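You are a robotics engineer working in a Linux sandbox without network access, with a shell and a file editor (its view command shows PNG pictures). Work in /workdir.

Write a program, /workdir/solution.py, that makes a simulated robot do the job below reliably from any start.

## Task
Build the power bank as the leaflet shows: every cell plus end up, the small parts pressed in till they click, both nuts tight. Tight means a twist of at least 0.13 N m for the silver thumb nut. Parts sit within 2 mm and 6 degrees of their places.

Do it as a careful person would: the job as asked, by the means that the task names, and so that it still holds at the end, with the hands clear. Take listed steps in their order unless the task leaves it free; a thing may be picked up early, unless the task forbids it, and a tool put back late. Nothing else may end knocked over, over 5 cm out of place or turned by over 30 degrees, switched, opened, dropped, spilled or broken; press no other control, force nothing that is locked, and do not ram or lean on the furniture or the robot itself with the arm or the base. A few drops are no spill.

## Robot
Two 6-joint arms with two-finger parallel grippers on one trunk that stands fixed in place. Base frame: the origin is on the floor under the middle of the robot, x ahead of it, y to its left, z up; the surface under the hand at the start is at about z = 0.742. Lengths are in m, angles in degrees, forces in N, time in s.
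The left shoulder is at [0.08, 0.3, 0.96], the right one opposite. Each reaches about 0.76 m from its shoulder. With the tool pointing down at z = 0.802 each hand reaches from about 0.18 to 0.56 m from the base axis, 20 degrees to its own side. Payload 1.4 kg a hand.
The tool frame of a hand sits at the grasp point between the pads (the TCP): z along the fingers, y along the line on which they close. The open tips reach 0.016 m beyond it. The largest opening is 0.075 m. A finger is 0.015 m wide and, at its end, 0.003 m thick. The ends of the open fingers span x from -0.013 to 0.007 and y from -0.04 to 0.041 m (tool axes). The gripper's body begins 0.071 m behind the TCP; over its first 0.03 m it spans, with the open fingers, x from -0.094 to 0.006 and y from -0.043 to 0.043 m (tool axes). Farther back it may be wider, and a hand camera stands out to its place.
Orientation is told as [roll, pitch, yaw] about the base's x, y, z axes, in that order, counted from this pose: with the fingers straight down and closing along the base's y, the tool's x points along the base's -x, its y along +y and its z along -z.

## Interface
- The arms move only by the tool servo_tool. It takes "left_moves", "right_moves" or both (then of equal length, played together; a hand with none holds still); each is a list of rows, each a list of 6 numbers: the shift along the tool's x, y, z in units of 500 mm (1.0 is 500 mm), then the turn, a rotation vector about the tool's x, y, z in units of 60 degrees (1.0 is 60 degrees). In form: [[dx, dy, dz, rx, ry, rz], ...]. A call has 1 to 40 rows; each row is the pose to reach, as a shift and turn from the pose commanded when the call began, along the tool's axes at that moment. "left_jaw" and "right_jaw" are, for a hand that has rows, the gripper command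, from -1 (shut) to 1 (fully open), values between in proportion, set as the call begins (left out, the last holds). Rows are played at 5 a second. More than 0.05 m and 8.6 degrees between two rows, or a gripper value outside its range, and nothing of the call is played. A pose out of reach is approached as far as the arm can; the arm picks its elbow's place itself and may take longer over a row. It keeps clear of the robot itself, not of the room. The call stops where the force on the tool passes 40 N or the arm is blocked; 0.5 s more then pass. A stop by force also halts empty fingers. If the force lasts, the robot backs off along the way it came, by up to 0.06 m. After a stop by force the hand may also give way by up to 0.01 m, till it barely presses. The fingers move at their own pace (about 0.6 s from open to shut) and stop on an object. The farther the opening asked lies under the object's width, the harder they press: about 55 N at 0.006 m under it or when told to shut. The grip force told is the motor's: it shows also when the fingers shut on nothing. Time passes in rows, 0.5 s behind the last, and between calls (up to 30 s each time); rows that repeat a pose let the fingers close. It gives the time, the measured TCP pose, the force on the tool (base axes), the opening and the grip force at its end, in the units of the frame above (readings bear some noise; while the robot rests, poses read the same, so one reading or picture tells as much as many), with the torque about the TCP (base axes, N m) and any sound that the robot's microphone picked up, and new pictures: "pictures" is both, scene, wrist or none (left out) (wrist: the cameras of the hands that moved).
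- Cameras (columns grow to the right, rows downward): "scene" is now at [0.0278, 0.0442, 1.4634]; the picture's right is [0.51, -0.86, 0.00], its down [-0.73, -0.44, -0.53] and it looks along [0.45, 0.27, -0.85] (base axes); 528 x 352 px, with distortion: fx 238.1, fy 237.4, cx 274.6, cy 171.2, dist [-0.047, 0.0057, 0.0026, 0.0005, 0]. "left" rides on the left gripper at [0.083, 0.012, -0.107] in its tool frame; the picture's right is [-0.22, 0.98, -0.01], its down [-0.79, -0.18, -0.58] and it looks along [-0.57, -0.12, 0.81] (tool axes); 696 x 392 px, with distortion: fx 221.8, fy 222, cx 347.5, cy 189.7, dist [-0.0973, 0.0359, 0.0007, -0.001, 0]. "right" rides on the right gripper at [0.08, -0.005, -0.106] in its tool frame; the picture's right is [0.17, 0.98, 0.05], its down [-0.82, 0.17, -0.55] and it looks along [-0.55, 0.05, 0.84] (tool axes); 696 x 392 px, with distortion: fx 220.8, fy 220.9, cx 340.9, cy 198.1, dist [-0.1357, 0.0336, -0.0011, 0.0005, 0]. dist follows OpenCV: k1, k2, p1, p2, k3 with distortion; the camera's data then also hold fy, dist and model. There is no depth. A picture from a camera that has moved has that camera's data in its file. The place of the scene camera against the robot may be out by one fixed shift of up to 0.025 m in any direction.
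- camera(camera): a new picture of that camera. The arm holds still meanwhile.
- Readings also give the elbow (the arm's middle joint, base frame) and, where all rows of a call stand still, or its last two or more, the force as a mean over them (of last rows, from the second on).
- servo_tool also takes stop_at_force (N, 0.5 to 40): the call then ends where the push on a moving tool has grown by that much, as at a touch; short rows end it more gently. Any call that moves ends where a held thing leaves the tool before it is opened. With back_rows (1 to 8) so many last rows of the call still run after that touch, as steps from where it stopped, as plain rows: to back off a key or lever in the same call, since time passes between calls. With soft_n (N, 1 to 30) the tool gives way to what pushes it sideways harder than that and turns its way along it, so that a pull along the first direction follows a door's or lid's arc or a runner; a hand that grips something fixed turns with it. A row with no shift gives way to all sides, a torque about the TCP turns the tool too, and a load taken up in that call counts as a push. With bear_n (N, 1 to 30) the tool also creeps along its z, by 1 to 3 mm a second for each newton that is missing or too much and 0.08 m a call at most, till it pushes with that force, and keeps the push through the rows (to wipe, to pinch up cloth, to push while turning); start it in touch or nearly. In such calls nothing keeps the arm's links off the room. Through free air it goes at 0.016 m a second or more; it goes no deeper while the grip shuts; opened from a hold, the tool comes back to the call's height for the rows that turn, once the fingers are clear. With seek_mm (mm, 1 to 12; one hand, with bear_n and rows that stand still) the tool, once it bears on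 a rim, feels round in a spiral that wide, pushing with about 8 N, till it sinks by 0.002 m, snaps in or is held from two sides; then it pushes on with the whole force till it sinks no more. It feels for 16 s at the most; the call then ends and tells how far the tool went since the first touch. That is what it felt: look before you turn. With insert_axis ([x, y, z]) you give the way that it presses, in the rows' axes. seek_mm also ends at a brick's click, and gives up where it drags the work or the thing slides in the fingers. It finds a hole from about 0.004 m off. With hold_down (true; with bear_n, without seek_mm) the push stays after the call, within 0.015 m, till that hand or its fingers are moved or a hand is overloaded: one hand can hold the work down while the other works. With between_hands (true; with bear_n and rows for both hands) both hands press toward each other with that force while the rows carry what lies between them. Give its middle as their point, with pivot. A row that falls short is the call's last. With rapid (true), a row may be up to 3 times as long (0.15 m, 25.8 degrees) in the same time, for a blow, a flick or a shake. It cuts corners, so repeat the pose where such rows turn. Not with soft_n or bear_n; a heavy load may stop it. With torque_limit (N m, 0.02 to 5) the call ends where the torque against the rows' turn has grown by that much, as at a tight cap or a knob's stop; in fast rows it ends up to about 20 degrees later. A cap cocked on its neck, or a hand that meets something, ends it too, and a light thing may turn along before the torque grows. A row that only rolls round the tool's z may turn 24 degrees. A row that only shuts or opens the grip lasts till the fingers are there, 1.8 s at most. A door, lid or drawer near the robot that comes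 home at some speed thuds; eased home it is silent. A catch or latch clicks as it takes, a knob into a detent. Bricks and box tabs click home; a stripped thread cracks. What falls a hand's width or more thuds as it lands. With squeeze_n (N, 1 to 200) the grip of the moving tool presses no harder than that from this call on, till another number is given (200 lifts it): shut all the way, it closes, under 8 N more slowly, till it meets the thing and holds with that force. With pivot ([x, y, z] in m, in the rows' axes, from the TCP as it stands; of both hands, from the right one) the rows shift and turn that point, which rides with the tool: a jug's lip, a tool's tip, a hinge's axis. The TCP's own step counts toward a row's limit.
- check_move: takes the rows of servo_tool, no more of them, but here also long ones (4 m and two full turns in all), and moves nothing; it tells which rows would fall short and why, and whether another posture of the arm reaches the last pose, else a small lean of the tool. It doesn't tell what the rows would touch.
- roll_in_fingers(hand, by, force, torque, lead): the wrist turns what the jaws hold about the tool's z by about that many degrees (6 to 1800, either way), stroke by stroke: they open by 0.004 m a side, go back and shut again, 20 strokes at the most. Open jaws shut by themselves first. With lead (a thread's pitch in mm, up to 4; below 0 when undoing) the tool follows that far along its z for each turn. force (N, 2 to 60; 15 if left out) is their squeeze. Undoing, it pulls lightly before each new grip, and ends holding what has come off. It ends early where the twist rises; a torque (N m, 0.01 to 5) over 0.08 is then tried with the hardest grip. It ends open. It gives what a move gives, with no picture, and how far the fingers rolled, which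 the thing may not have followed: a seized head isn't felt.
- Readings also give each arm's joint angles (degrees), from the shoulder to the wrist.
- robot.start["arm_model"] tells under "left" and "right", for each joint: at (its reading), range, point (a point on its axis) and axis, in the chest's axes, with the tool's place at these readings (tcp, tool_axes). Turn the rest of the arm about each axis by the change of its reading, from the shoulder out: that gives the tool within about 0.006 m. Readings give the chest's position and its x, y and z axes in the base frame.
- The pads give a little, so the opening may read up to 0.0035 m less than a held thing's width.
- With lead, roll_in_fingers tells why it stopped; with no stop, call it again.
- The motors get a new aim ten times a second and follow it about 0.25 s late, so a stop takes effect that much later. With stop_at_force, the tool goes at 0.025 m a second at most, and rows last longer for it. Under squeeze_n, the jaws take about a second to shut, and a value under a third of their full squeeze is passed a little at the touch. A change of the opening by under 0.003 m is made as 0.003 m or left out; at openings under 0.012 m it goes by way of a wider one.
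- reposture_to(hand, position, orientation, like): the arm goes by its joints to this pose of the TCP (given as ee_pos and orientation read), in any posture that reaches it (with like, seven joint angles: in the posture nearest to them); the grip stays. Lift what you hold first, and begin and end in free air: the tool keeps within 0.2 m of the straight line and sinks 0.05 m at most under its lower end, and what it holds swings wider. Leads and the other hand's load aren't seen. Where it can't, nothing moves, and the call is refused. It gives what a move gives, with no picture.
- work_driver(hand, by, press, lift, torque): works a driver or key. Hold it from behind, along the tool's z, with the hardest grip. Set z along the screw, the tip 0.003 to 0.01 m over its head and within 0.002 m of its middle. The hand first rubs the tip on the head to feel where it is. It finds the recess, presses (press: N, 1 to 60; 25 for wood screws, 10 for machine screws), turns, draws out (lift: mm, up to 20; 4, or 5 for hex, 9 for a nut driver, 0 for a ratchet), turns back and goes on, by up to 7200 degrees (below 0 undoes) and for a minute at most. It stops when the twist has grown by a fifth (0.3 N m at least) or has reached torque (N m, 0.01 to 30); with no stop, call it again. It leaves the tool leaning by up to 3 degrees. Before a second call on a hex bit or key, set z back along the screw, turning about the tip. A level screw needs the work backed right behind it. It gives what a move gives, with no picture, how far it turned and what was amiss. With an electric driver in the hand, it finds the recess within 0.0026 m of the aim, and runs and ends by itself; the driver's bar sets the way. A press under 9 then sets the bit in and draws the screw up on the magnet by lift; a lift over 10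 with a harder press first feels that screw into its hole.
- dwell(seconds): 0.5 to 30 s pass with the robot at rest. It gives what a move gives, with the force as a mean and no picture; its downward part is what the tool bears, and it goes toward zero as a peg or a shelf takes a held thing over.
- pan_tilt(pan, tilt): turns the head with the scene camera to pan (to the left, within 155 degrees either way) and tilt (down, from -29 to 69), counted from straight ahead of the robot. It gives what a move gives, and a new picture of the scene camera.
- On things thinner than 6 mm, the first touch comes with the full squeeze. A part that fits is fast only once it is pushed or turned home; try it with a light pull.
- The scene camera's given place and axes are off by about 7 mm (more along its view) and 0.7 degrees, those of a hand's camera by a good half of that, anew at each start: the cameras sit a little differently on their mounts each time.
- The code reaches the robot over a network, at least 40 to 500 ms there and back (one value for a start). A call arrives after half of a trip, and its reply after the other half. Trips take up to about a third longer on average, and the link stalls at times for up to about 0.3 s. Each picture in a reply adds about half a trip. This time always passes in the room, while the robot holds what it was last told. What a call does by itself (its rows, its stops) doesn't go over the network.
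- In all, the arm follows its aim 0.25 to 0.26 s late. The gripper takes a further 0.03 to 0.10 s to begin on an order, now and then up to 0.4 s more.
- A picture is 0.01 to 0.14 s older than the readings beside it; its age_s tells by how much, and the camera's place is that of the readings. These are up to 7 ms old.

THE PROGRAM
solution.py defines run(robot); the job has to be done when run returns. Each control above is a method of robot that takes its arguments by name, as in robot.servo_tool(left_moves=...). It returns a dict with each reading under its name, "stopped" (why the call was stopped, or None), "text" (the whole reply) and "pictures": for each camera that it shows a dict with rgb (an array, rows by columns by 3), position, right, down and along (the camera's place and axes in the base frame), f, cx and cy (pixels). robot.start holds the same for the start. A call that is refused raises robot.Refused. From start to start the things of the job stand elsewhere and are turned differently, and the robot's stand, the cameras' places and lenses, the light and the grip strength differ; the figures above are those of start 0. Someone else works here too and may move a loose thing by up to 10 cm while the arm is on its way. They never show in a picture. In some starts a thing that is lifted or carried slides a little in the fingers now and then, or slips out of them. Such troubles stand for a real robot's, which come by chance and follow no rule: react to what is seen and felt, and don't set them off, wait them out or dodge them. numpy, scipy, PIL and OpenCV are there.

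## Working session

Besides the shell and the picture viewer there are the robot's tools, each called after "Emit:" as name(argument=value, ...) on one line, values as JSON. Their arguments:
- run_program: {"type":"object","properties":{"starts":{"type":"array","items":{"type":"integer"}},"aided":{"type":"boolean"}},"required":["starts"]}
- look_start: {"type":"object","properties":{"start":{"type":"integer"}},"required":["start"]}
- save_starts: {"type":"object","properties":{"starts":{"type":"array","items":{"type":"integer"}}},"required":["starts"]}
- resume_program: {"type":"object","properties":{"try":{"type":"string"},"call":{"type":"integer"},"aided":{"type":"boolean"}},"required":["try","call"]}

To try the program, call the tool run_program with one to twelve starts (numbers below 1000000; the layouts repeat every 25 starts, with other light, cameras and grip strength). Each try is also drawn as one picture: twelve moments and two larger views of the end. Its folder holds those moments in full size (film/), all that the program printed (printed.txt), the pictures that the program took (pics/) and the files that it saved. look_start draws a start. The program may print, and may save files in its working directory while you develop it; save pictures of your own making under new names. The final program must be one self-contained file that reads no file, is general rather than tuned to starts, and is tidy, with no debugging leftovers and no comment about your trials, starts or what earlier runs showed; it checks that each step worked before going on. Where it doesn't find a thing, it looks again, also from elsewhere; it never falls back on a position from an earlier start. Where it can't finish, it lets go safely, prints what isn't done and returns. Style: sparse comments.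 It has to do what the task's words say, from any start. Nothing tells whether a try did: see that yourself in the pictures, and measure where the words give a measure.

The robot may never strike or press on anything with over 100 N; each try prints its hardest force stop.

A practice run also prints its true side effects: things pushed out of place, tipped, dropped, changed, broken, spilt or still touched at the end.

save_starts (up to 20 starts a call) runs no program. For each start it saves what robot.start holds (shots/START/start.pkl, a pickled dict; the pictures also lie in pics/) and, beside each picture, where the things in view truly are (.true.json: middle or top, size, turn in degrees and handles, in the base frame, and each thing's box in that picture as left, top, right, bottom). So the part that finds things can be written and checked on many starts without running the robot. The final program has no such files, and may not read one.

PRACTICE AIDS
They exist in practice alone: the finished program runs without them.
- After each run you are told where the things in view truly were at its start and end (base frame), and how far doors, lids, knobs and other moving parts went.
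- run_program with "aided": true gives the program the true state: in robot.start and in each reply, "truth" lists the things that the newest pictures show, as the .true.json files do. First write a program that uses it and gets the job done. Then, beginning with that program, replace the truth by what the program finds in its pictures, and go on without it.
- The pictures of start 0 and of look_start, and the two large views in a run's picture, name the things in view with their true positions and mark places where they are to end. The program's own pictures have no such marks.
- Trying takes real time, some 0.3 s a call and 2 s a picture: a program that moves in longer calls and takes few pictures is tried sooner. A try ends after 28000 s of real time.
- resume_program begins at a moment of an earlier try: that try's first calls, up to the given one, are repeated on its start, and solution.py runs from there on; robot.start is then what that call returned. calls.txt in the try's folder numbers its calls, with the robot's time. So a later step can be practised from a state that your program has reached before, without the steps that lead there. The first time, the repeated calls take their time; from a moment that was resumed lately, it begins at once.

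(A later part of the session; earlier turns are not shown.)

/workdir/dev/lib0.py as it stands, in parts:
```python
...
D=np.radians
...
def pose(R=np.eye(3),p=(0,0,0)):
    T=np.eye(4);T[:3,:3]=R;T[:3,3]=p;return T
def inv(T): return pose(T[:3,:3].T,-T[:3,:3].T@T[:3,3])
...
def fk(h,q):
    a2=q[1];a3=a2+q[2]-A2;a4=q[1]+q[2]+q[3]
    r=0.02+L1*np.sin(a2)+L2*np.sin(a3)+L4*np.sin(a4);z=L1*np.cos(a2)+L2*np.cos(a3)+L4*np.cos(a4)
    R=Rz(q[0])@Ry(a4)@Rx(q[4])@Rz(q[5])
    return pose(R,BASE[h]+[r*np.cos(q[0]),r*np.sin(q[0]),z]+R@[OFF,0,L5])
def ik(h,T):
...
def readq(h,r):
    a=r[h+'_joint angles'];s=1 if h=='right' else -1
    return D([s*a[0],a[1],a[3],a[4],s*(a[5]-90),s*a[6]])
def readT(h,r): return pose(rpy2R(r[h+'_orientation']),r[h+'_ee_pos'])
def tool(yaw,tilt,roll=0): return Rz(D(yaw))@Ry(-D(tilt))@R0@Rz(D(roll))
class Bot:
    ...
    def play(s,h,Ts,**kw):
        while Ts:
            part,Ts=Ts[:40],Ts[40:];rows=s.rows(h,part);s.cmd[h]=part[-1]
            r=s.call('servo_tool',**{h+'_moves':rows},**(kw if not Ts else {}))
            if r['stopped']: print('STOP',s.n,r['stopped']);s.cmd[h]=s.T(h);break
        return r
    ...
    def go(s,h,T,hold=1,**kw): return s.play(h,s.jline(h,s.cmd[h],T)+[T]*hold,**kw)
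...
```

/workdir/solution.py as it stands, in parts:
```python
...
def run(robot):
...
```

```bash
cd /workdir; cat > dev/data.py <<'E'
import json,glob,cv2,numpy as np
def load(run,pics=True):
    L=[json.loads(l) for l in open(f'{run}/log.jsonl')]
    files={c:sorted(glob.glob(f'{run}/pics/*_{c}.png'),key=lambda f:int(f.split('/')[-1].split('_')[0])) for c in('left','right','scene')}
    k={c:0 for c in files}
    for d in L:
        d['pictures']={}
        for c in d['pics']:
            f=files[c][k[c]];k[c]+=1
            p=json.load(open(f[:-4]+'.json'));p={a:(np.array(b) if isinstance(b,list) else b) for a,b in p.items()};p['file']=f
            if pics: p['rgb']=cv2.imread(f)[...,::-1].copy()
            d['pictures'][c]=p
    return L
E
cat > dev/an1.py <<'E'
import sys;sys.path.insert(0,'/workdir/dev')
from lib0 import *;from data import *
np.set_printoptions(precision=2,suppress=True,linewidth=200)
for run in('runs/007_start2','runs/007_start24'):
  L=load(run,False)
  for h,a in(('left',4),('right',114)):
    E=[]
    for d in L[a:a+36]:
        E.append(np.r_[np.degrees(readq(h,d)-ik(h,np.array(d['cmd'][h]))),1000*(np.array(d[h+'_ee_pos'])-np.array(d['cmd'][h])[:3,3]),d[h+'_force']])
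    E=np.array(E);print(run,h,'mean',E.mean(0),'\n sd',E.std(0),'\n max',abs(E).max(0))
    if run[-1]=='2' and h=='left':
      for d in L[a+60:a+109]:
        C=np.array(d['cmd'][h]);c0=np.array(L[a+60]['cmd'][h])[:3,3]
        print(d['time'],1000*(C[:3,3]-c0),1000*(np.array(d[h+'_ee_pos'])-c0),np.array(d[h+'_orientation']),d[h+'_force'],d[h+'_ft_torque'])
E
python3 dev/an1.py
```

```text
runs/007_start2 left mean [-0.03 -0.11  0.08  0.   -0.04 -0.   -0.2  -0.03  0.5  -0.32  0.03 -0.  ] 
 sd [0.24 0.8  0.6  0.5  0.55 0.46 1.85 2.02 4.12 2.36 1.86 0.93] 
 max [0.49 1.78 1.13 0.94 0.96 0.82 3.33 4.93 8.27 5.7  3.5  2.6 ]
123.9 [0. 0. 0.] [-1.6  0.8  2.2] [  0.2 -10.1 -24.6] [-0.7, 0.0, 0.1] [-0.01, 0.02, 0.02]
124.8 [1. 0. 0.] [-1.5  1.   2. ] [  0.2 -10.1 -24.6] [-2.4, 1.1, -0.5] [0.01, 0.0, 0.02]
125.6 [2. 0. 0.] [-1.6  0.8  2. ] [  0.2 -10.1 -24.6] [-3.2, 0.5, -0.9] [-0.05, 0.02, 0.04]
126.5 [3. 0. 0.] [ 0.2 -0.1  2.3] [  0.2 -10.4 -24.7] [-4.1, 3.0, -1.1] [0.0, 0.0, 0.06]
127.3 [ 4. -0.  0.] [ 1.1 -0.2  2.2] [  0.2 -10.4 -24.7] [-4.2, 2.2, -1.9] [0.01, 0.0, 0.03]
128.2 [ 5. -0.  0.] [ 3.8 -0.3  3. ] [  0.2 -10.7 -24.7] [-2.9, 1.8, -1.4] [0.01, 0.0, 0.02]
129.0 [6. 0. 0.] [ 4.4 -0.2  2.3] [  0.2 -10.6 -24.7] [-4.7, 0.8, -1.6] [0.02, -0.04, 0.04]
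129.8 [ 7. -0.  0.] [ 5.3 -0.7  2.1] [  0.2 -10.7 -24.7] [-6.7, 3.4, -1.4] [-0.04, -0.03, 0.07]
130.7 [8. 0. 0.] [ 6.2 -1.5  1.9] [  0.2 -10.7 -24.7] [-4.2, 1.0, -0.6] [-0.06, -0.04, 0.06]
131.5 [ 7. -0.  0.] [ 6.2 -1.5  1.9] [  0.2 -10.7 -24.7] [-4.3, 1.2, -1.0] [-0.01, -0.02, 0.04]
132.3 [6. 0. 0.] [ 6.1 -1.6  2.1] [  0.2 -10.7 -24.7] [-1.4, 0.9, -0.6] [0.0, -0.04, 0.02]
133.2 [ 5. -0.  0.] [ 6.1 -1.8  2.2] [  0.2 -10.8 -24.7] [1.7, -0.8, 0.9] [0.02, 0.01, 0.03]
134.0 [ 4. -0.  0.] [ 6.  -1.9  2.2] [  0.2 -10.8 -24.7] [2.1, -0.2, 0.1] [0.03, 0.02, 0.03]
134.9 [3. 0. 0.] [ 3.1 -0.5 -1. ] [  0.3 -10.1 -24.8] [-1.9, 1.9, 0.5] [-0.03, -0.04, -0.01]
135.7 [2. 0. 0.] [ 2.8 -0.  -1.4] [  0.3 -10.  -24.8] [2.2, -2.0, 0.4] [0.0, -0.03, -0.01]
136.5 [1. 0. 0.] [ 0.5  1.1 -3.3] [  0.4  -9.5 -24.8] [4.5, -2.9, 1.3] [0.03, 0.05, 0.05]
137.4 [0. 0. 0.] [-0.9  1.5 -4.8] [  0.4  -9.3 -24.9] [6.2, -4.0, 1.0] [0.03, 0.07, 0.01]
138.2 [0. 1. 0.] [-1.   2.1 -5.6] [  0.4  -9.2 -24.8] [4.0, -1.8, 0.6] [0.03, 0.05, 0.01]
139.0 [0. 2. 0.] [-2.3  3.1 -6.2] [  0.4  -9.1 -24.8] [3.6, -1.8, -0.5] [0.05, 0.04, 0.0]
139.9 [0. 3. 0.] [-1.9  3.4 -6.5] [  0.4  -9.1 -24.8] [3.1, -2.2, 0.6] [0.07, 0.03, 0.02]
140.7 [0. 4. 0.] [-3.1  4.3 -5.7] [  0.4  -9.1 -24.8] [3.9, -2.7, -0.1] [0.02, 0.03, 0.07]
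141.6 [0. 5. 0.] [-2.1  5.1 -6. ] [  0.4  -9.1 -24.8] [3.1, -3.1, 0.5] [0.05, 0.03, 0.06]
142.4 [0. 6. 0.] [-2.3  5.6 -6. ] [  0.4  -9.1 -24.8] [4.1, -3.0, 0.6] [0.04, 0.02, 0.06]
143.2 [0. 7. 0.] [-2.2  6.  -5.5] [  0.4  -9.1 -24.8] [2.9, -3.1, 1.0] [0.02, 0.0, 0.09]
144.1 [0. 8. 0.] [-2.2  7.8 -6.2] [  0.5  -9.1 -24.7] [3.5, -3.2, 1.1] [0.05, 0.05, 0.03]
144.9 [0. 7. 0.] [-2.3  7.7 -6.3] [  0.5  -9.1 -24.7] [1.1, -0.9, -0.8] [0.01, 0.0, 0.0]
145.7 [0. 6. 0.] [-2.1  7.5 -6.3] [  0.5  -9.1 -24.7] [2.9, -3.5, 0.2] [0.01, 0.07, 0.0]
146.6 [0. 5. 0.] [-2.2  7.3 -6.3] [  0.5  -9.1 -24.8] [0.1, -0.7, 0.4] [0.05, -0.01, 0.02]
147.4 [0. 4. 0.] [-2.6  6.7 -6.3] [  0.5  -9.1 -24.8] [0.0, 1.1, -1.5] [0.02, 0.02, 0.04]
148.2 [0. 3. 0.] [-2.6  5.9 -6.1] [  0.4  -9.2 -24.9] [-1.8, 1.2, -0.7] [-0.01, -0.01, -0.02]
149.1 [0. 2. 0.] [-2.   5.3 -5.3] [  0.4  -9.4 -24.9] [-0.9, 0.7, -1.1] [0.01, 0.0, 0.02]
150.0 [0. 1. 0.] [-0.1  4.  -3.2] [  0.4  -9.8 -24.9] [-1.9, 1.2, 0.2] [0.03, -0.05, 0.01]
150.8 [0. 0. 0.] [-0.2  3.8 -3.2] [  0.4  -9.8 -25. ] [-2.1, 1.4, -1.7] [0.03, -0.03, 0.0]
151.7 [-0.  0.  1.] [ 0.1  3.5 -2.5] [  0.4  -9.9 -25. ] [-1.7, 1.8, -0.7] [0.0, -0.04, -0.02]
152.5 [0. 0. 2.] [-0.2  3.4 -2. ] [  0.4  -9.9 -25. ] [-1.7, 1.9, -2.0] [0.01, -0.07, -0.03]
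153.4 [0. 0. 3.] [-0.2  3.4 -2.1] [  0.4  -9.9 -25. ] [-1.7, 1.5, -1.1] [-0.06, -0.02, 0.02]
154.2 [0. 0. 4.] [-0.2  3.4 -1.1] [  0.4  -9.8 -25. ] [-1.2, 0.5, -1.3] [-0.01, -0.04, -0.02]
155.0 [-0.  0.  5.] [0.6 2.8 1.3] [  0.3 -10.  -25. ] [-1.6, 1.6, -1.0] [-0.02, -0.08, -0.02]
155.9 [0. 0. 6.] [0.7 2.8 2.5] [  0.3 -10.  -25. ] [-2.3, 1.8, -1.3] [0.01, -0.05, -0.01]
156.7 [0. 0. 7.] [0.7 2.7 3.1] [  0.4  -9.9 -25. ] [-2.6, 1.3, -0.7] [-0.02, -0.03, -0.03]
157.6 [-0.  0.  8.] [0.5 3.  3.2] [  0.4  -9.9 -25. ] [-0.9, 0.4, -1.8] [-0.02, -0.03, -0.03]
158.4 [0. 0. 7.] [0.4 2.8 3.1] [  0.4  -9.9 -25. ] [-1.7, 0.4, -0.8] [0.01, -0.04, -0.02]
159.2 [0. 0. 6.] [0.4 2.8 3.1] [  0.4  -9.9 -25. ] [-0.5, -0.1, -0.8] [0.03, -0.04, -0.03]
160.1 [-0.  0.  5.] [0.4 2.8 3. ] [  0.4  -9.9 -25. ] [-0.6, -0.6, 1.0] [0.05, 0.01, -0.01]
160.9 [0. 0. 4.] [0.6 3.  2.8] [  0.4  -9.9 -25. ] [-2.6, 2.8, -1.1] [0.02, 0.0, -0.04]
161.8 [0. 0. 3.] [0.9 3.  3.3] [  0.3 -10.  -24.9] [5.2, -2.6, 1.3] [0.05, 0.06, 0.0]
162.6 [0. 0. 2.] [0.8 2.7 3. ] [  0.3 -10.  -25. ] [1.0, -0.1, 0.2] [0.02, 0.02, -0.03]
163.4 [-0.  0.  1.] [1.1 2.5 2.7] [  0.3 -10.1 -25. ] [1.9, -0.6, 1.3] [0.05, -0.01, -0.07]
164.3 [0. 0. 0.] [1.7 2.2 2.7] [  0.3 -10.2 -25. ] [1.1, -1.1, 0.9] [0.02, 0.01, 0.0]
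runs/007_start2 right mean [-0.08  0.04  0.15  0.03  0.04 -0.08 -0.32 -0.88 -1.11  0.1   0.14 -0.02] 
 sd [0.26 0.83 0.66 0.48 0.52 0.45 2.4  2.68 4.55 2.58 2.08 0.81] 
 max [ 0.49  1.37  1.28  1.45  0.79  0.85  5.24  6.29 11.17  4.4   4.3   2.1 ]
runs/007_start24 left mean [ 0.08 -0.23  0.27 -0.08 -0.01  0.12 -0.08  0.7   0.27 -0.26  0.17 -0.12] 
 sd [0.32 0.71 0.71 0.62 0.55 0.43 2.41 2.14 4.27 2.54 1.83 0.81] 
 max [0.73 1.7  1.72 1.26 0.87 0.76 5.43 4.1  8.86 5.6  4.5  1.4 ]
runs/007_start24 right mean [ 0.04 -0.06  0.15  0.08  0.02  0.04 -0.7  -0.01 -0.42 -0.39 -0.08 -0.01] 
 sd [0.26 0.81 0.97 0.72 0.46 0.46 1.89 2.17 4.24 2.6  1.91 0.96] 
 max [0.52 2.19 4.33 2.5  0.81 0.75 4.8  4.59 8.36 8.4  4.3  3.  ]
```

```bash
cd /workdir; cat > dev/sfm.py <<'E'
import sys;sys.path.insert(0,'/workdir/dev')
from lib0 import *;from data import *
import scipy.sparse as sp, itertools
np.set_printoptions(precision=2,suppress=True,linewidth=200)
def Kof(p): return np.array([[p['f'],0,p['cx']],[0,p['fy'],p['cy']],[0,0,1]])
def camT(p):
    R=np.array([p['right'],p['down'],p['along']]).T;return pose(Rot.from_matrix(R).as_matrix(),p['position'])
def undist(p,uv): return cv2.undistortPointsIter(np.asarray(uv,float).reshape(-1,1,2),Kof(p),p['dist'],None,None,(3,50,1e-9)).reshape(-1,2)
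def proj(p,C):
    x,y=C[...,0]/C[...,2],C[...,1]/C[...,2];k1,k2,p1,p2,k3=p['dist'];r=x*x+y*y;g=1+r*(k1+r*(k2+r*k3))
    return np.stack([p['f']*(x*g+2*p1*x*y+p2*(r+2*x*x))+p['cx'],p['fy']*(y*g+p1*(r+2*y*y)+2*p2*x*y)+p['cy']],-1)
def skew(v): 
    S=np.zeros(v.shape[:-1]+(3,3));S[...,0,1]=-v[...,2];S[...,0,2]=v[...,1];S[...,1,0]=v[...,2];S[...,1,2]=-v[...,0];S[...,2,0]=-v[...,1];S[...,2,1]=v[...,0];return S
def ba(T,X,ci,pi,n,T0,iters=15,c=1.0,f=215):
    for it in range(iters):
        R=T[ci,:3,:3];C=np.einsum('nji,nj->ni',R,X[pi]-T[ci,:3,3]);C[:,2]=np.maximum(C[:,2],0.02)
        r=(C[:,:2]/C[:,2:]-n)*f;Jp=np.zeros((len(C),2,3));Jp[:,0,0]=Jp[:,1,1]=f/C[:,2];Jp[:,:,2]=-f*C[:,:2]/C[:,2:]**2
        e=np.linalg.norm(r,axis=1);w=1/np.sqrt(1+(e/c)**2)/0.3
        Jc=np.concatenate([-Jp,Jp@skew(C)],2)*w[:,None,None];Jx=Jp@R.transpose(0,2,1)*w[:,None,None];rw=(r*w[:,None]).ravel()
        N=len(C);rows=np.arange(2*N).reshape(N,2,1)
        A=sp.csr_matrix((Jc.ravel(),(np.broadcast_to(rows,Jc.shape).ravel(),np.broadcast_to(ci[:,None,None]*6+np.arange(6),Jc.shape).ravel())),shape=(2*N,6*len(T)))
        B=sp.csr_matrix((Jx.ravel(),(np.broadcast_to(rows,Jx.shape).ravel(),np.broadcast_to(pi[:,None,None]*3+np.arange(3),Jx.shape).ravel())),shape=(2*N,3*len(X)))
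        V=np.zeros((len(X),3,3));np.add.at(V,pi,Jx.transpose(0,2,1)@Jx);Vi=sp.bsr_matrix((np.linalg.inv(V+np.eye(3)*1e3),np.arange(len(X)),np.arange(len(X)+1)))
        d0=np.array([np.r_[t[:3,:3].T@(t[:3,3]-t0[:3,3]),Rot.from_matrix(t0[:3,:3].T@t[:3,:3]).as_rotvec()] for t,t0 in zip(T,T0)]).ravel();W0=np.tile([1/0.01**2]*3+[1/0.07**2]*3,len(T))
        W=A.T@B;S=(A.T@A-W@Vi@W.T).toarray()+np.diag(W0);g=A.T@rw+W0*d0-W@(Vi@(B.T@rw))
        dc=-np.linalg.solve(S,g);X=X-(Vi@(B.T@rw+W.T@dc)).reshape(-1,3)
        T=np.array([t@pose(Rot.from_rotvec(d[3:]).as_matrix(),d[:3]) for t,d in zip(T,dc.reshape(-1,6))])
    return T,X,e
def main(run):
    L=load(run);z0=min(t['foot_top_z'][0] for t in L[0]['truth'])
    V=[(h,d,d['pictures'][h]) for d in L for h in d['pictures']]
    mask={}
    for h in('left','right'):
        S=np.array([cv2.cvtColor(p['rgb'],cv2.COLOR_RGB2GRAY) for a,d,p in V if a==h][:38]);m=(np.percentile(S,70,axis=0)<85).astype(np.uint8)
        mask[h]=255-255*cv2.dilate(m,np.ones((13,13)))
    mask['scene']=np.full((352,528),255,np.uint8)
    T0=np.array([camT(p) for h,d,p in V]);T=T0.copy()
    sift=cv2.SIFT_create(contrastThreshold=0.02,enable_precise_upscale=True)
    res=0.0011;gx,gy=np.meshgrid(np.arange(0.25,0.95,res),np.arange(-0.65,0.5,res),indexing='ij');G=np.stack([gx,gy,gx*0+z0+0.008],-1).astype(np.float32)
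    for rnd in range(2):
        F=[]
        for (h,d,p),t in zip(V,T):
            C=(G-t[:3,3].astype(np.float32))@t[:3,:3].astype(np.float32);bad=(C[...,2]<0.03)|(np.hypot(C[...,0],C[...,1])>2.2*C[...,2]);C[bad]=[9,9,1];uv=proj(p,C).astype(np.float32);uv[bad]=-9
            g=cv2.remap(cv2.cvtColor(p['rgb'],cv2.COLOR_RGB2GRAY),uv[...,0],uv[...,1],cv2.INTER_CUBIC);m=cv2.erode(cv2.remap(mask[h],uv[...,0],uv[...,1],cv2.INTER_NEAREST),np.ones((11,11)))
            if h!='scene': m[np.linalg.norm(G-t[:3,3],axis=2)>2.0*(t[2,3]-z0)]=0
            k,de=sift.detectAndCompute(g,m)
            if len(k)<3: F.append(None);continue
            ok=np.array([a.size<9 for a in k]);xy=np.array([a.pt for a in k])[ok];P=np.c_[0.25+xy[:,1]*res,-0.65+xy[:,0]*res,np.full(len(xy),z0+0.008)];C=(P-t[:3,3])@t[:3,:3]
            F.append((P,de[ok]/512,C[:,:2]/C[:,2:],np.array([a.angle for a in k])[ok]))
        obs=[];X=[]
        for i,j in itertools.combinations(range(len(V)),2):
            if F[i] is None or F[j] is None or (j-i>3 and (i*7+j*13)%5): continue
            a,b=F[i],F[j];Dm=2-2*a[1]@b[1].T
            Dm[(np.linalg.norm(a[0][:,None]-b[0],axis=2)>(0.07 if rnd==0 else 0.015))|(abs((a[3][:,None]-b[3]+180)%360-180)>25)]=2
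            if min(Dm.shape)<3: continue
            m=Dm.argmin(1);s=np.sort(Dm,1);ok=(Dm.argmin(0)[m]==np.arange(len(m)))&(s[:,0]<0.5*s[:,1])&(s[:,0]<0.12)
            if ok.sum()<15: continue
            ia=np.nonzero(ok)[0];ib=m[ia];H,inl=cv2.findHomography(a[0][ia,:2]*1000,b[0][ib,:2]*1000,cv2.RANSAC,8)
            if H is None: continue
            for u,v in zip(ia[inl.ravel()>0],ib[inl.ravel()>0]):
                obs+=[(i,len(X),*a[2][u]),(j,len(X),*b[2][v])];X.append((a[0][u]+b[0][v])/2)
        obs=np.array(obs);X=np.array(X);ci=obs[:,0].astype(int);pi=obs[:,1].astype(int)
        for c in(10,2,0.3): T,X,e=ba(T,X,ci,pi,obs[:,2:],T0,6,c)
        print(len(X),np.median(e),np.bincount(ci).min())
    pickle.dump(([(h,d['n'],readq(h,d) if h!='scene' else 0,readT(h,d) if h!='scene' else 0,np.array(d['cmd'][h]) if h!='scene' else 0,t0,t,n,p['file']) for (h,d,p),t0,t,n in zip(V,T0,T,np.bincount(ci,minlength=len(V)))],X,z0),open(run+'/sfm.pkl','wb'))
if __name__=='__main__': main(sys.argv[1])
E
export OMP_NUM_THREADS=1 OPENBLAS_NUM_THREADS=1; time (python3 dev/sfm.py runs/007_start2 & python3 dev/sfm.py runs/007_start24; wait)
cat > dev/an2.py <<'E'
from sfm import *
for run in('runs/007_start2','runs/007_start24'):
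  V,X,z0=pickle.load(open(run+'/sfm.pkl','rb'))
  for H in('left','right'):
    E=[]
    for h,n,q,Tt,Tc,t0,t,cnt,f in V:
        if h!=H or cnt<100: continue
        Tr=t@inv(t0)@Tt;e=inv(Tt)@Tr
        E.append(np.r_[np.degrees(q),1000*(Tr[:3,3]-Tt[:3,3]),Rot.from_matrix(e[:3,:3]).as_rotvec(degrees=True),cnt])
    E=np.array(E);print(run,H,E[:36].mean(0)[6:],E[:36].std(0)[6:])
    if run[-1]=='2' and H=='right': print(E[-25:])
E
python3 dev/an2.py
```

```text
40026 0.1110221683760513 0
45626 0.11738076135179268 0
42668 0.10367847831025062 18
49217 0.10996754532716937 34
runs/007_start2 left [  5.62   2.56  -8.54   0.39   1.16   1.84 405.92] [  2.78   3.1    2.33   1.49   1.2    0.58 215.98]
runs/007_start2 right [ -3.3    0.68   0.28  -0.15  -1.25  -3.53 339.19] [  3.87   6.93   5.92   1.33   0.93   0.79 193.12]
[[  29.     34.8    80.5    55.8     1.3     4.9     0.9    -2.17   -2.05   -0.25   -2.2    -3.03  792.  ]
 [  32.2    34.4    80.7    55.7     1.2     4.5     1.86   -0.69   -1.59   -0.36   -2.02   -3.01 1046.  ]
 [  29.7    34.5    80.5    56.      1.2     4.6     0.2     0.8    -2.12   -0.22   -2.11   -3.28  986.  ]
 [  26.5    34.4    80.5    56.1     1.      4.6     0.43   -2.31   -2.09   -0.39   -2.22   -3.29 1062.  ]
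 [  29.2    34.     80.8    55.9     1.      4.5     1.13   -1.41   -1.96   -0.14   -2.19   -3.   1183.  ]
 [  29.2    35.4    80.7    56.1     1.      4.4     1.82   -2.38   -0.95   -0.69   -2.08   -3.11 1028.  ]
 [  29.2    34.8    80.9    55.9     0.9     4.4     1.08   -2.67   -1.73   -0.53   -2.26   -3.17 1282.  ]
 [  29.2    31.6    80.7    56.      0.9     4.4     0.8    -2.35   -2.03   -0.28   -2.49   -3.18 1162.  ]
 [  29.1    33.1    80.6    56.1     0.9     4.4     1.06   -1.43   -1.13   -0.27   -2.29   -3.11 1251.  ]
 [  29.1    33.2    82.6    56.1     0.9     4.3     0.94   -1.16   -1.91   -0.28   -2.43   -3.06 1230.  ]
 [  29.1    33.4    80.4    56.1     0.9     4.4     1.25   -1.65   -1.24   -0.33   -2.25   -3.14 1159.  ]
 [  29.1    33.7    76.8    56.4     0.9     4.4     1.77   -1.75   -0.91   -0.18   -2.25   -3.16 1380.  ]
 [  29.1    33.6    79.3    56.3     0.9     4.4     0.83   -1.05   -1.46   -0.17   -2.38   -3.2  1222.  ]
 [  29.2    33.6    79.6    58.9     1.      4.3     1.41   -0.91   -2.18   -0.34   -2.33   -3.02 1196.  ]
 [  29.2    33.6    79.7    56.8     0.9     4.3     1.42   -1.87   -1.68   -0.37   -2.23   -3.14 1271.  ]
 [  29.2    33.6    79.7    53.7     0.9     4.4     1.15   -2.7    -0.77   -0.31   -2.32   -3.21 1302.  ]
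 [  29.2    33.6    79.8    55.8     0.8     4.3     1.74   -2.05   -1.26   -0.31   -2.3    -3.13 1421.  ]
 [  29.1    33.6    79.8    56.1     3.3     4.3     0.55   -2.24   -1.49   -0.62   -2.41   -3.16 1255.  ]
 [  29.2    33.6    79.8    56.2     1.1     4.3     1.28   -1.74   -1.46   -0.23   -2.32   -3.13 1428.  ]
 [  29.1    33.6    79.8    56.3    -2.      4.3     1.93   -0.78   -1.65   -0.04   -2.28   -3.14 1364.  ]
 [  29.2    33.6    79.9    56.2     0.4     4.3     1.37   -1.12   -1.43   -0.26   -2.15   -3.06 1334.  ]
 [  29.2    33.6    79.8    56.3     0.3     6.8     1.5    -0.93   -1.2    -0.29   -2.03   -3.11 1477.  ]
 [  29.2    33.6    79.8    56.2     0.4     4.6     1.03   -1.79   -1.73   -0.4    -2.41   -3.09 1261.  ]
 [  29.2    33.6    79.8    56.2     0.5     1.7     1.5    -1.69   -1.99   -0.33   -2.45   -3.12 1069.  ]
 [  29.2    33.6    79.8    56.3     0.6     3.6     1.46   -2.42   -1.5    -0.48   -2.36   -3.24 1145.  ]]
runs/007_start24 left [  2.66   1.31   0.25  -0.9   -1.27  -0.91 425.  ] [  3.43   3.6    2.38   1.05   0.51   0.45 145.85]
runs/007_start24 right [  4.24   1.83  -9.79  -0.     1.89   0.45 490.83] [  3.09   2.94   1.57   1.37   0.84   0.79 342.54]
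real	1m38.156s
user	2m49.671s
sys	0m10.879s
```

```bash
cd /workdir; cat > dev/an3.py <<'E'
from sfm import *
from scipy.optimize import least_squares
def se(x): return pose(Rot.from_rotvec(x[3:6]).as_matrix(),x[:3])
def axes(h,q):
    a2=q[1];a3=a2+q[2]-A2;a4=q[1]+q[2]+q[3];Z=Rz(q[0]);u=lambda a:Z@[np.sin(a),0,np.cos(a)]
    p2=BASE[h]+Z@[0.02,0,0];p3=p2+L1*u(a2);p4=p3+L2*u(a3);p5=p4+L4*u(a4);R5=Z@Ry(a4)@Rx(q[4])
    return np.array([BASE[h],p2,p3,p4,p5,p5]),np.array([[0,0,1],Z[:,1],Z[:,1],Z[:,1],R5[:,0],R5[:,2]])
def grav(h,q):
    P,A=axes(h,q);T=fk(h,q)
    ms=[(1,1.47,(P[1]+P[2])/2),(2,0.98,(P[2]+P[3])/2),(3,0.47,P[4]),(4,0.4,P[4]+0.03*A[5]),(5,0.7,(T@[-0.035,0,-0.09,1])[:3])]
    return np.array([sum(A[j]@np.cross(c-P[j],[0,0,-9.81*m]) for k,m,c in ms if k>=j) for j in range(6)])
if __name__=='__main__':
 for run in('runs/007_start2','runs/007_start24'):
  V,X,z0=pickle.load(open(run+'/'+sys.argv[1],'rb'))[:3]
  for H in('left','right'):
    S=[(ik(h,Tt) if ik(h,Tt) is not None else q,Tt,ik(h,Tc),t0,t) for h,n,q,Tt,Tc,t0,t,cnt,f in V if h==H and cnt>100][1:]
    G=[grav(H,s[0]) for s in S]
    for name,use in(('off',[0]),('off+grav',[0,1]),('off+grav+play',[0,1,2]),('+fric',[0,1,2,3]),('+gain',[0,1,2,3,4])):
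        def res(x,raw=False):
            out=[];a=x[12:].reshape(5,6)*np.isin(range(5),use)[:,None]
            for (q,Tt,qc,t0,t),g in zip(S,G):
                dq=a[0]+a[1]*g+a[2]*np.tanh(g/0.05)+a[3]*(qc-q)/D(0.5)+a[4]*(q-[0,0.5,1.4,1,0,0])
                Tp=se(x[:6])@Tt@inv(fk(H,q))@fk(H,q+dq)@se(x[6:12]);e=inv(Tp)@t@inv(t0)@Tt@pose(p=[-0.03,0,0.15])@np.eye(4);e=pose(p=[0.03,0,-0.15])@e
                out.append(np.r_[e[:3,3]*1000/0.5,Rot.from_matrix(e[:3,:3]).as_rotvec(degrees=True)/0.2])
            if raw: return np.array(out)*([0.5]*3+[0.2]*3)
            return np.r_[np.ravel(out),x[:3]/0.01,x[3:6]/0.02,x[6:9]/0.005,x[9:12]/0.01,x[12:]/0.05]
        x=least_squares(res,np.zeros(42),loss='soft_l1',x_scale=0.01).x
        print(run[-2:],H,name,'rms',1.48*np.median(abs(res(x,True)[:36]),0))
        if name in('off+grav','+gain'): print('   world',x[:3]*1000,np.degrees(x[3:6]),'cam',x[6:9]*1000,np.degrees(x[9:12]));print(np.degrees(x[12:].reshape(5,6))[use])
E
python3 dev/an3.py sfm.pkl
```

```text
t2 left off rms [1.08 1.3  1.08 0.18 0.2  0.22]
t2 left off+grav rms [1.11 1.01 1.15 0.19 0.2  0.2 ]
   world [1.65 3.34 0.68] [-0.5   0.56 -0.25] cam [-3.38  0.89 -0.72] [ 0.34 -0.2   0.03]
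[[-1.2   1.24 -0.82  0.68  0.74  0.88]
 [ 0.   -0.03  0.06  0.19  0.35  0.11]]
t2 left off+grav+play rms [1.32 1.02 1.08 0.16 0.21 0.18]
t2 left +fric rms [0.4  0.6  0.84 0.22 0.18 0.11]
t2 left +gain rms [0.5  0.44 0.87 0.18 0.16 0.12]
   world [5.82 0.53 1.23] [-0.76  0.12 -0.51] cam [-3.05  1.05  0.58] [ 0.3  -0.13  0.02]
[[-0.86  0.43 -0.99  1.18  0.86  0.91]
 [ 0.    0.11  0.07  0.17  3.33  0.05]
 [-0.    0.43 -0.99  0.13  0.12  0.13]
 [-0.28 -0.03 -0.03 -0.04 -0.07 -0.06]
 [ 0.04 -0.15  0.83  0.38  1.89  0.09]]
t2 right off rms [0.97 1.07 0.79 0.21 0.25 0.15]
t2 right off+grav rms [0.78 1.05 0.69 0.18 0.23 0.15]
   world [-9.24 -1.39  5.75] [-0.62 -0.39 -0.82] cam [-3.68 -3.14 -1.47] [ 0.27 -0.31 -0.07]
[[-1.24  1.15  1.15 -4.21 -1.61 -5.01]
 [-0.    0.02 -0.04  0.19  1.12 -0.9 ]]
t2 right off+grav+play rms [0.72 1.04 0.7  0.19 0.23 0.15]
t2 right +fric rms [0.52 0.58 0.8  0.14 0.23 0.1 ]
t2 right +gain rms [0.55 0.62 0.5  0.15 0.23 0.11]
   world [-10.09  -3.56   4.12] [-0.68 -0.42 -0.89] cam [-3.61 -3.15 -0.54] [ 0.3  -0.35 -0.07]
[[-1.14  0.5  -0.08 -3.54 -1.72 -5.02]
 [-0.    0.07  0.    0.36  0.22 -0.24]
 [ 0.    0.5  -0.08  0.09  0.04  0.08]
 [-0.23 -0.02 -0.01 -0.03 -0.04 -0.07]
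 [ 0.01  0.13  0.59  0.59 -0.36  0.04]]
24 left off rms [1.02 1.09 0.97 0.17 0.11 0.29]
24 left off+grav rms [0.86 0.67 0.87 0.15 0.12 0.24]
   world [11.11  4.99 -5.03] [-0.1  -0.61 -0.57] cam [-1.3  -1.84 -4.88] [-0.38 -0.38 -0.04]
[[-0.42 -0.62  0.26 -1.15 -1.21 -1.7 ]
 [-0.    0.09  0.04  0.45  0.77  2.69]]
24 left off+grav+play rms [0.57 0.73 0.83 0.14 0.12 0.2 ]
24 left +fric rms [0.44 0.32 0.51 0.1  0.12 0.1 ]
24 left +gain rms [0.43 0.3  0.44 0.08 0.1  0.08]
   world [ 9.19  8.04 -5.08] [ 0.02 -0.51 -0.53] cam [-1.57 -1.7  -6.39] [-0.36 -0.41 -0.04]
[[-0.68 -0.12  0.19 -1.3  -1.21 -1.8 ]
 [ 0.    0.08 -0.02  0.16  1.16  0.38]
 [-0.   -0.12  0.19  0.1   0.05  0.02]
 [-0.22 -0.03 -0.01 -0.01 -0.08 -0.07]
 [-0.17 -0.41 -0.24 -0.22  0.51  0.01]]
24 right off rms [0.88 1.24 0.6  0.1  0.3  0.2 ]
24 right off+grav rms [0.74 0.83 0.64 0.14 0.21 0.19]
   world [29.96 16.26 -8.38] [ 0.56 -1.31  0.72] cam [-0.13  3.09  1.57] [-0.44  0.25 -0.01]
[[-1.03  0.16  1.44  2.49  0.47  0.52]
 [ 0.    0.09 -0.27  0.72  1.27  1.97]]
24 right off+grav+play rms [0.57 0.86 0.71 0.14 0.17 0.21]
24 right +fric rms [0.44 0.52 0.51 0.1  0.15 0.09]
24 right +gain rms [0.39 0.53 0.53 0.11 0.17 0.09]
   world [24.6  14.84 -5.69] [ 0.51 -1.07  0.71] cam [-0.17  3.51  0.59] [-0.39  0.21 -0.01]
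[[-0.98  0.6   0.45  1.85  0.49  0.42]
 [ 0.    0.   -0.14  0.41  0.71 -0.03]
 [-0.    0.6   0.45  0.1   0.11 -0.03]
 [-0.19 -0.03 -0.02 -0.01 -0.07 -0.05]
 [-0.21  0.01 -0.36 -0.23  0.1  -0.05]]
```

```bash
cd /workdir; cat > dev/an4.py <<'E'
from an3 import *
for run in('runs/007_start2','runs/007_start24'):
  L=load(run,False)
  for h,a in(('left',4),('right',114)):
    E=[];Tq=[];W=[]
    for d in L[a:a+108]:
        if not d['call']=='servo_tool':continue
        T=readT(h,d);q=ik(h,T)
        if q is None: continue
        P,A=axes(h,q);J=np.c_[np.cross(A,T[:3,3]-P),A]
        E.append(ik(h,np.array(d['cmd'][h]))-q);Tq.append(-J@np.r_[d.get(h+'_mean force',d[h+'_force']),d[h+'_ft_torque']])
    E=np.array(E);Tq=np.array(Tq)
    print(run,h,'k',(E*Tq).sum(0)/(E*E).sum(0),'corr',[round(np.corrcoef(E[:,j],Tq[:,j])[0,1],2) for j in range(6)])
    if h=='left' and run[-1]=='2':
        print(np.linalg.lstsq(E,Tq,rcond=None)[0].T)
    if h=='left':
        print([np.round(np.degrees(E[-72+4*j:-72+4*j+4,j]),2).tolist() for j in range(6)])
E
python3 dev/an4.py; python3 - <<'E'
import sys;sys.path.insert(0,'/workdir/dev')
from sfm import *
import glob
A=[]
for f in glob.glob('/workdir/shots/*/start.pkl'):
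    d=pickle.load(open(f,'rb'))
    for h in('left','right'):
        p=d['pictures'][h];M=inv(readT(h,d))@camT(p)
        A.append(np.r_[M[:3,3]*1000,np.degrees(np.arctan2(-M[0,2],M[2,2])),np.degrees(np.arcsin(M[1,2])),np.degrees(np.arcsin(M[0,0])),p['f'],p['dist'][:2],proj(p,(inv(M)@[0,0,0.016,1])[:3]),p['rgb'].shape[:2]])
        if p['model']!='radial' or p['f']>270: print(f,h,p['model'],A[-1])
A=np.array(A);print(A.min(0),A.mean(0),A.max(0),sep='\n')
E
```

```text
runs/007_start2 left k [ 29.88 -17.7   54.54 -37.31   2.56   4.96] corr [np.float64(0.34), np.float64(-0.41), np.float64(0.7), np.float64(-0.41), np.float64(0.18), np.float64(0.4)]
[[ 30.03  -0.53  -3.66  -2.45  -0.7   -1.27]
 [ 10.34  -6.28  19.98  -3.28  -3.72   1.71]
 [ 21.73 -48.08  22.94  -4.31  -5.49   7.19]
 [ 14.62 -44.01   9.04  -3.    -4.94   3.66]
 [-12.67   0.09   3.16   2.23   5.36  -0.68]
 [  0.01  -1.94  -0.51  -0.15  -0.6    5.21]]
[[-0.24, 0.39, -0.18, 0.05], [-0.98, 1.14, -0.97, -0.37], [-0.44, 0.08, -0.99, -1.3], [0.46, 0.76, -0.06, -0.34], [0.16, 0.44, -0.65, -0.37], [-0.06, 0.21, -0.57, -0.61]]
runs/007_start2 right k [22.61 -3.97 42.71 13.31  3.96  4.76] corr [np.float64(0.27), np.float64(-0.22), np.float64(0.46), np.float64(0.13), np.float64(0.22), np.float64(0.37)]
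runs/007_start24 left k [ 28.5  -14.43  53.44 -21.36   2.09   3.13] corr [np.float64(0.42), np.float64(-0.31), np.float64(0.52), np.float64(-0.22), np.float64(0.14), np.float64(0.27)]
[[-0.31, -0.01, -0.49, -0.36], [0.37, 0.71, -1.27, -1.11], [0.07, 0.24, -0.81, -0.62], [0.59, 0.84, -0.45, -0.01], [-0.22, 0.46, -0.4, -0.77], [-0.04, 0.46, -0.53, -0.36]]
runs/007_start24 right k [ 12.02 -11.12  37.97 -13.71   2.34   3.73] corr [np.float64(0.12), np.float64(-0.34), np.float64(0.5), np.float64(-0.17), np.float64(0.11), np.float64(0.28)]
/workdir/shots/25/start.pkl right radial [  76.36   -6.64 -105.65   41.54    5.32    5.4   373.6    -0.13    0.    334.38  135.73  392.    696.  ]
/workdir/shots/15/start.pkl right radial [  86.     -6.1  -108.37   38.53    6.88    6.27  361.6    -0.11   -0.    331.2   166.04  392.    696.  ]
[  75.74  -14.11 -110.01   32.68   -7.48  -12.79  167.6    -0.14   -0.    313.32  135.73  392.    696.  ]
[  82.46    0.08 -106.09   37.35    0.15    0.23  215.82   -0.1     0.03  347.09  182.25  392.    696.  ]
[  89.33   13.95 -102.69   42.29    6.95   11.61  373.6    -0.07    0.05  384.25  199.2   392.    696.  ]
```

```bash
cd /workdir; cat > solution.py <<'E'
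import sys; sys.path.insert(0,'/workdir/dev')
from lib0 import *
np.set_printoptions(precision=2,suppress=True,linewidth=200)
def run(robot):
    b=Bot(robot);rng=np.random.default_rng(0)
    park={'left':pose(tool(60,10),[0.2,0.55,1.0]),'right':pose(tool(-60,10),[0.2,-0.55,1.0])}
    for h in park: b.go(h,park[h])
    d=D([0.4,1.0,-0.9,0.65,0.6,0.55])
    for h,s in(('left',1),('right',-1)):
        T0=pose(tool(-s*25,25),[0.5,s*0.1,0.9])
        pats={'none':[0]*3}
        for hp,N,a0,a1 in((1,38,2,0),(2,19,1.6,0),(1,16,2,0),(1,38,3.5,0),(1,16,3.5,0),(1,38,1.0,0),(1,8,2,0)):
            pats[f'hp{hp} N{N} a{a0}-{a1}']=list(np.repeat(np.linspace(a0,a1,N)*(-1)**np.arange(N),hp))+[0]
        for name,pat in pats.items():
            E=[]
            for k in range(6):
                T=T0.copy();T[:3,3]+=rng.normal(size=3)*0.012;T[:3,:3]=Rot.from_rotvec(rng.normal(size=3)*0.04).as_matrix()@T[:3,:3]
                q=ik(h,T)
                if q is None: continue
                b.go(h,T,hold=0);b.play(h,[fk(h,q+a*d) for a in pat])
                E.append(np.r_[np.degrees(ik(h,b.T(h))-q),(b.T(h)-T)[:3,3]*1000])
            E=np.array(E);print(h,name.ljust(16),E.mean(0),E.std(0))
        b.go(h,park[h])
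E
```

```text
(no output)
```

Emit:
run_program(starts=[2])

```text
start 2: the program ran to its end; ended at 662 s after 196 calls; force stops 0; side effects: none; picture: runs/008_start2/film.png
truly, at the start (base frame, m): pink round cell middle [0.579, 0.262, 0.77], turned -67.0 degrees; pink round cell middle [0.526, 0.172, 0.77], turned 69.0 degrees; pink round cell middle [0.396, 0.24, 0.765], turned -170.0 degrees; pink round cell middle [0.605, 0.307, 0.77], turned -25.0 degrees; green round cell middle [0.481, 0.198, 0.77], turned -76.0 degrees; green round cell middle [0.507, 0.243, 0.77], turned -180.0 degrees; green round cell middle [0.493, 0.307, 0.765], turned 133.0 degrees; green round cell middle [0.553, 0.217, 0.77], turned 55.0 degrees; teal case sleeve middle [0.671, 0.271, 0.768], turned 60.0 degrees; yellow contact plate middle [0.569, -0.159, 0.746], turned 90.0 degrees; black top plate middle [0.648, 0.093, 0.746], turned 121.0 degrees; blue charge board middle [0.494, -0.126, 0.746], turned -107.0 degrees; white port block middle [0.506, -0.289, 0.742], turned -125.0 degrees; square lamp chip middle [0.486, -0.254, 0.746], turned 101.0 degrees; silver thumb nut middle [0.555, 0.13, 0.738], turned -19.0 degrees; silver thumb nut middle [0.466, -0.203, 0.742], turned 91.0 degrees
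truly, at the end (base frame, m): pink round cell middle [0.579, 0.262, 0.77], turned -67.0 degrees; pink round cell middle [0.526, 0.172, 0.77], turned 69.0 degrees; pink round cell middle [0.396, 0.24, 0.765], turned -170.0 degrees; pink round cell middle [0.605, 0.307, 0.77], turned -25.0 degrees; green round cell middle [0.481, 0.198, 0.77], turned -76.0 degrees; green round cell middle [0.507, 0.243, 0.77], turned -180.0 degrees; green round cell middle [0.493, 0.307, 0.765], turned 133.0 degrees; green round cell middle [0.553, 0.217, 0.77], turned 55.0 degrees; teal case sleeve middle [0.671, 0.271, 0.768], turned 60.0 degrees; yellow contact plate middle [0.569, -0.159, 0.746], turned 90.0 degrees; black top plate middle [0.648, 0.093, 0.746], turned 121.0 degrees; blue charge board middle [0.494, -0.126, 0.746], turned -107.0 degrees; white port block middle [0.506, -0.289, 0.742], turned -125.0 degrees; square lamp chip middle [0.486, -0.254, 0.746], turned 101.0 degrees; silver thumb nut middle [0.555, 0.13, 0.738], turned -19.0 degrees; silver thumb nut middle [0.466, -0.203, 0.742], turned 91.0 degrees
left none             [-0.02 -0.23 -0.07  0.24  0.17  0.02 -0.6  -0.45  2.08] [0.3  0.99 0.51 0.36 0.41 0.36 1.91 1.91 5.86]
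left hp1 N38 a2-0     [-0.03  0.14  0.08  0.03 -0.1   0.01 -0.55  0.31 -1.58] [0.04 0.07 0.2  0.15 0.08 0.09 0.59 0.34 0.87]
left hp2 N19 a1.6-0   [-0.    0.09  0.3  -0.08 -0.05  0.03 -1.09  0.59 -2.21] [0.06 0.11 0.15 0.11 0.08 0.07 0.4  0.52 1.16]
left hp1 N16 a2-0     [-0.01  0.04  0.24 -0.04 -0.02  0.05 -0.94  0.44 -1.58] [0.04 0.11 0.16 0.18 0.09 0.07 0.29 0.27 0.76]
left hp1 N38 a3.5-0   [-0.01  0.12  0.32 -0.13 -0.07 -0.   -1.02  0.54 -2.56] [0.05 0.14 0.11 0.12 0.06 0.08 0.51 0.3  0.84]
left hp1 N16 a3.5-0   [-0.02  0.18  0.2  -0.09 -0.04 -0.03 -0.8   0.28 -2.42] [0.08 0.15 0.22 0.11 0.08 0.16 0.55 0.58 0.34]
left hp1 N38 a1.0-0   [ 0.    0.09  0.17 -0.09 -0.01  0.02 -0.53  0.31 -1.54] [0.04 0.25 0.18 0.07 0.11 0.13 0.51 0.63 1.77]
left hp1 N8 a2-0      [-0.01  0.08  0.2  -0.03 -0.01  0.02 -0.88  0.38 -1.67] [0.05 0.18 0.11 0.11 0.08 0.09 0.51 0.49 1.27]
right none             [-0.03  0.16  0.2  -0.05 -0.06 -0.15 -0.6  -0.56 -2.16] [0.25 1.01 0.77 0.53 0.44 0.3  0.72 1.6  5.58]
right hp1 N38 a2-0     [-0.04  0.11  0.15  0.03 -0.05 -0.01 -0.8  -0.54 -1.75] [0.05 0.07 0.15 0.09 0.07 0.08 0.53 0.45 1.23]
right hp2 N19 a1.6-0   [ 0.01  0.13  0.19 -0.05  0.02  0.02 -0.82 -0.31 -1.98] [0.04 0.12 0.23 0.15 0.06 0.09 0.7  0.27 1.28]
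right hp1 N16 a2-0     [-0.    0.09  0.14  0.09  0.04  0.02 -1.   -0.6  -1.52] [0.06 0.06 0.2  0.16 0.1  0.08 0.32 0.41 0.55]
right hp1 N38 a3.5-0   [ 0.02  0.12  0.09  0.13  0.03 -0.04 -0.96 -0.39 -1.57] [0.02 0.09 0.21 0.23 0.08 0.06 0.29 0.26 1.6 ]
right hp1 N16 a3.5-0   [ 0.03  0.12  0.18  0.05  0.04  0.07 -1.15 -0.32 -1.99] [0.03 0.11 0.13 0.11 0.1  0.1  0.48 0.37 0.73]
right hp1 N38 a1.0-0   [-0.02  0.17  0.18 -0.01  0.04  0.04 -0.76 -0.67 -2.31] [0.08 0.16 0.07 0.13 0.06 0.12 0.28 0.65 1.13]
right hp1 N8 a2-0      [-0.    0.18  0.08  0.08  0.06  0.05 -0.76 -0.51 -2.03] [0.05 0.07 0.15 0.13 0.08 0.09 0.3  0.71 0.73]
```

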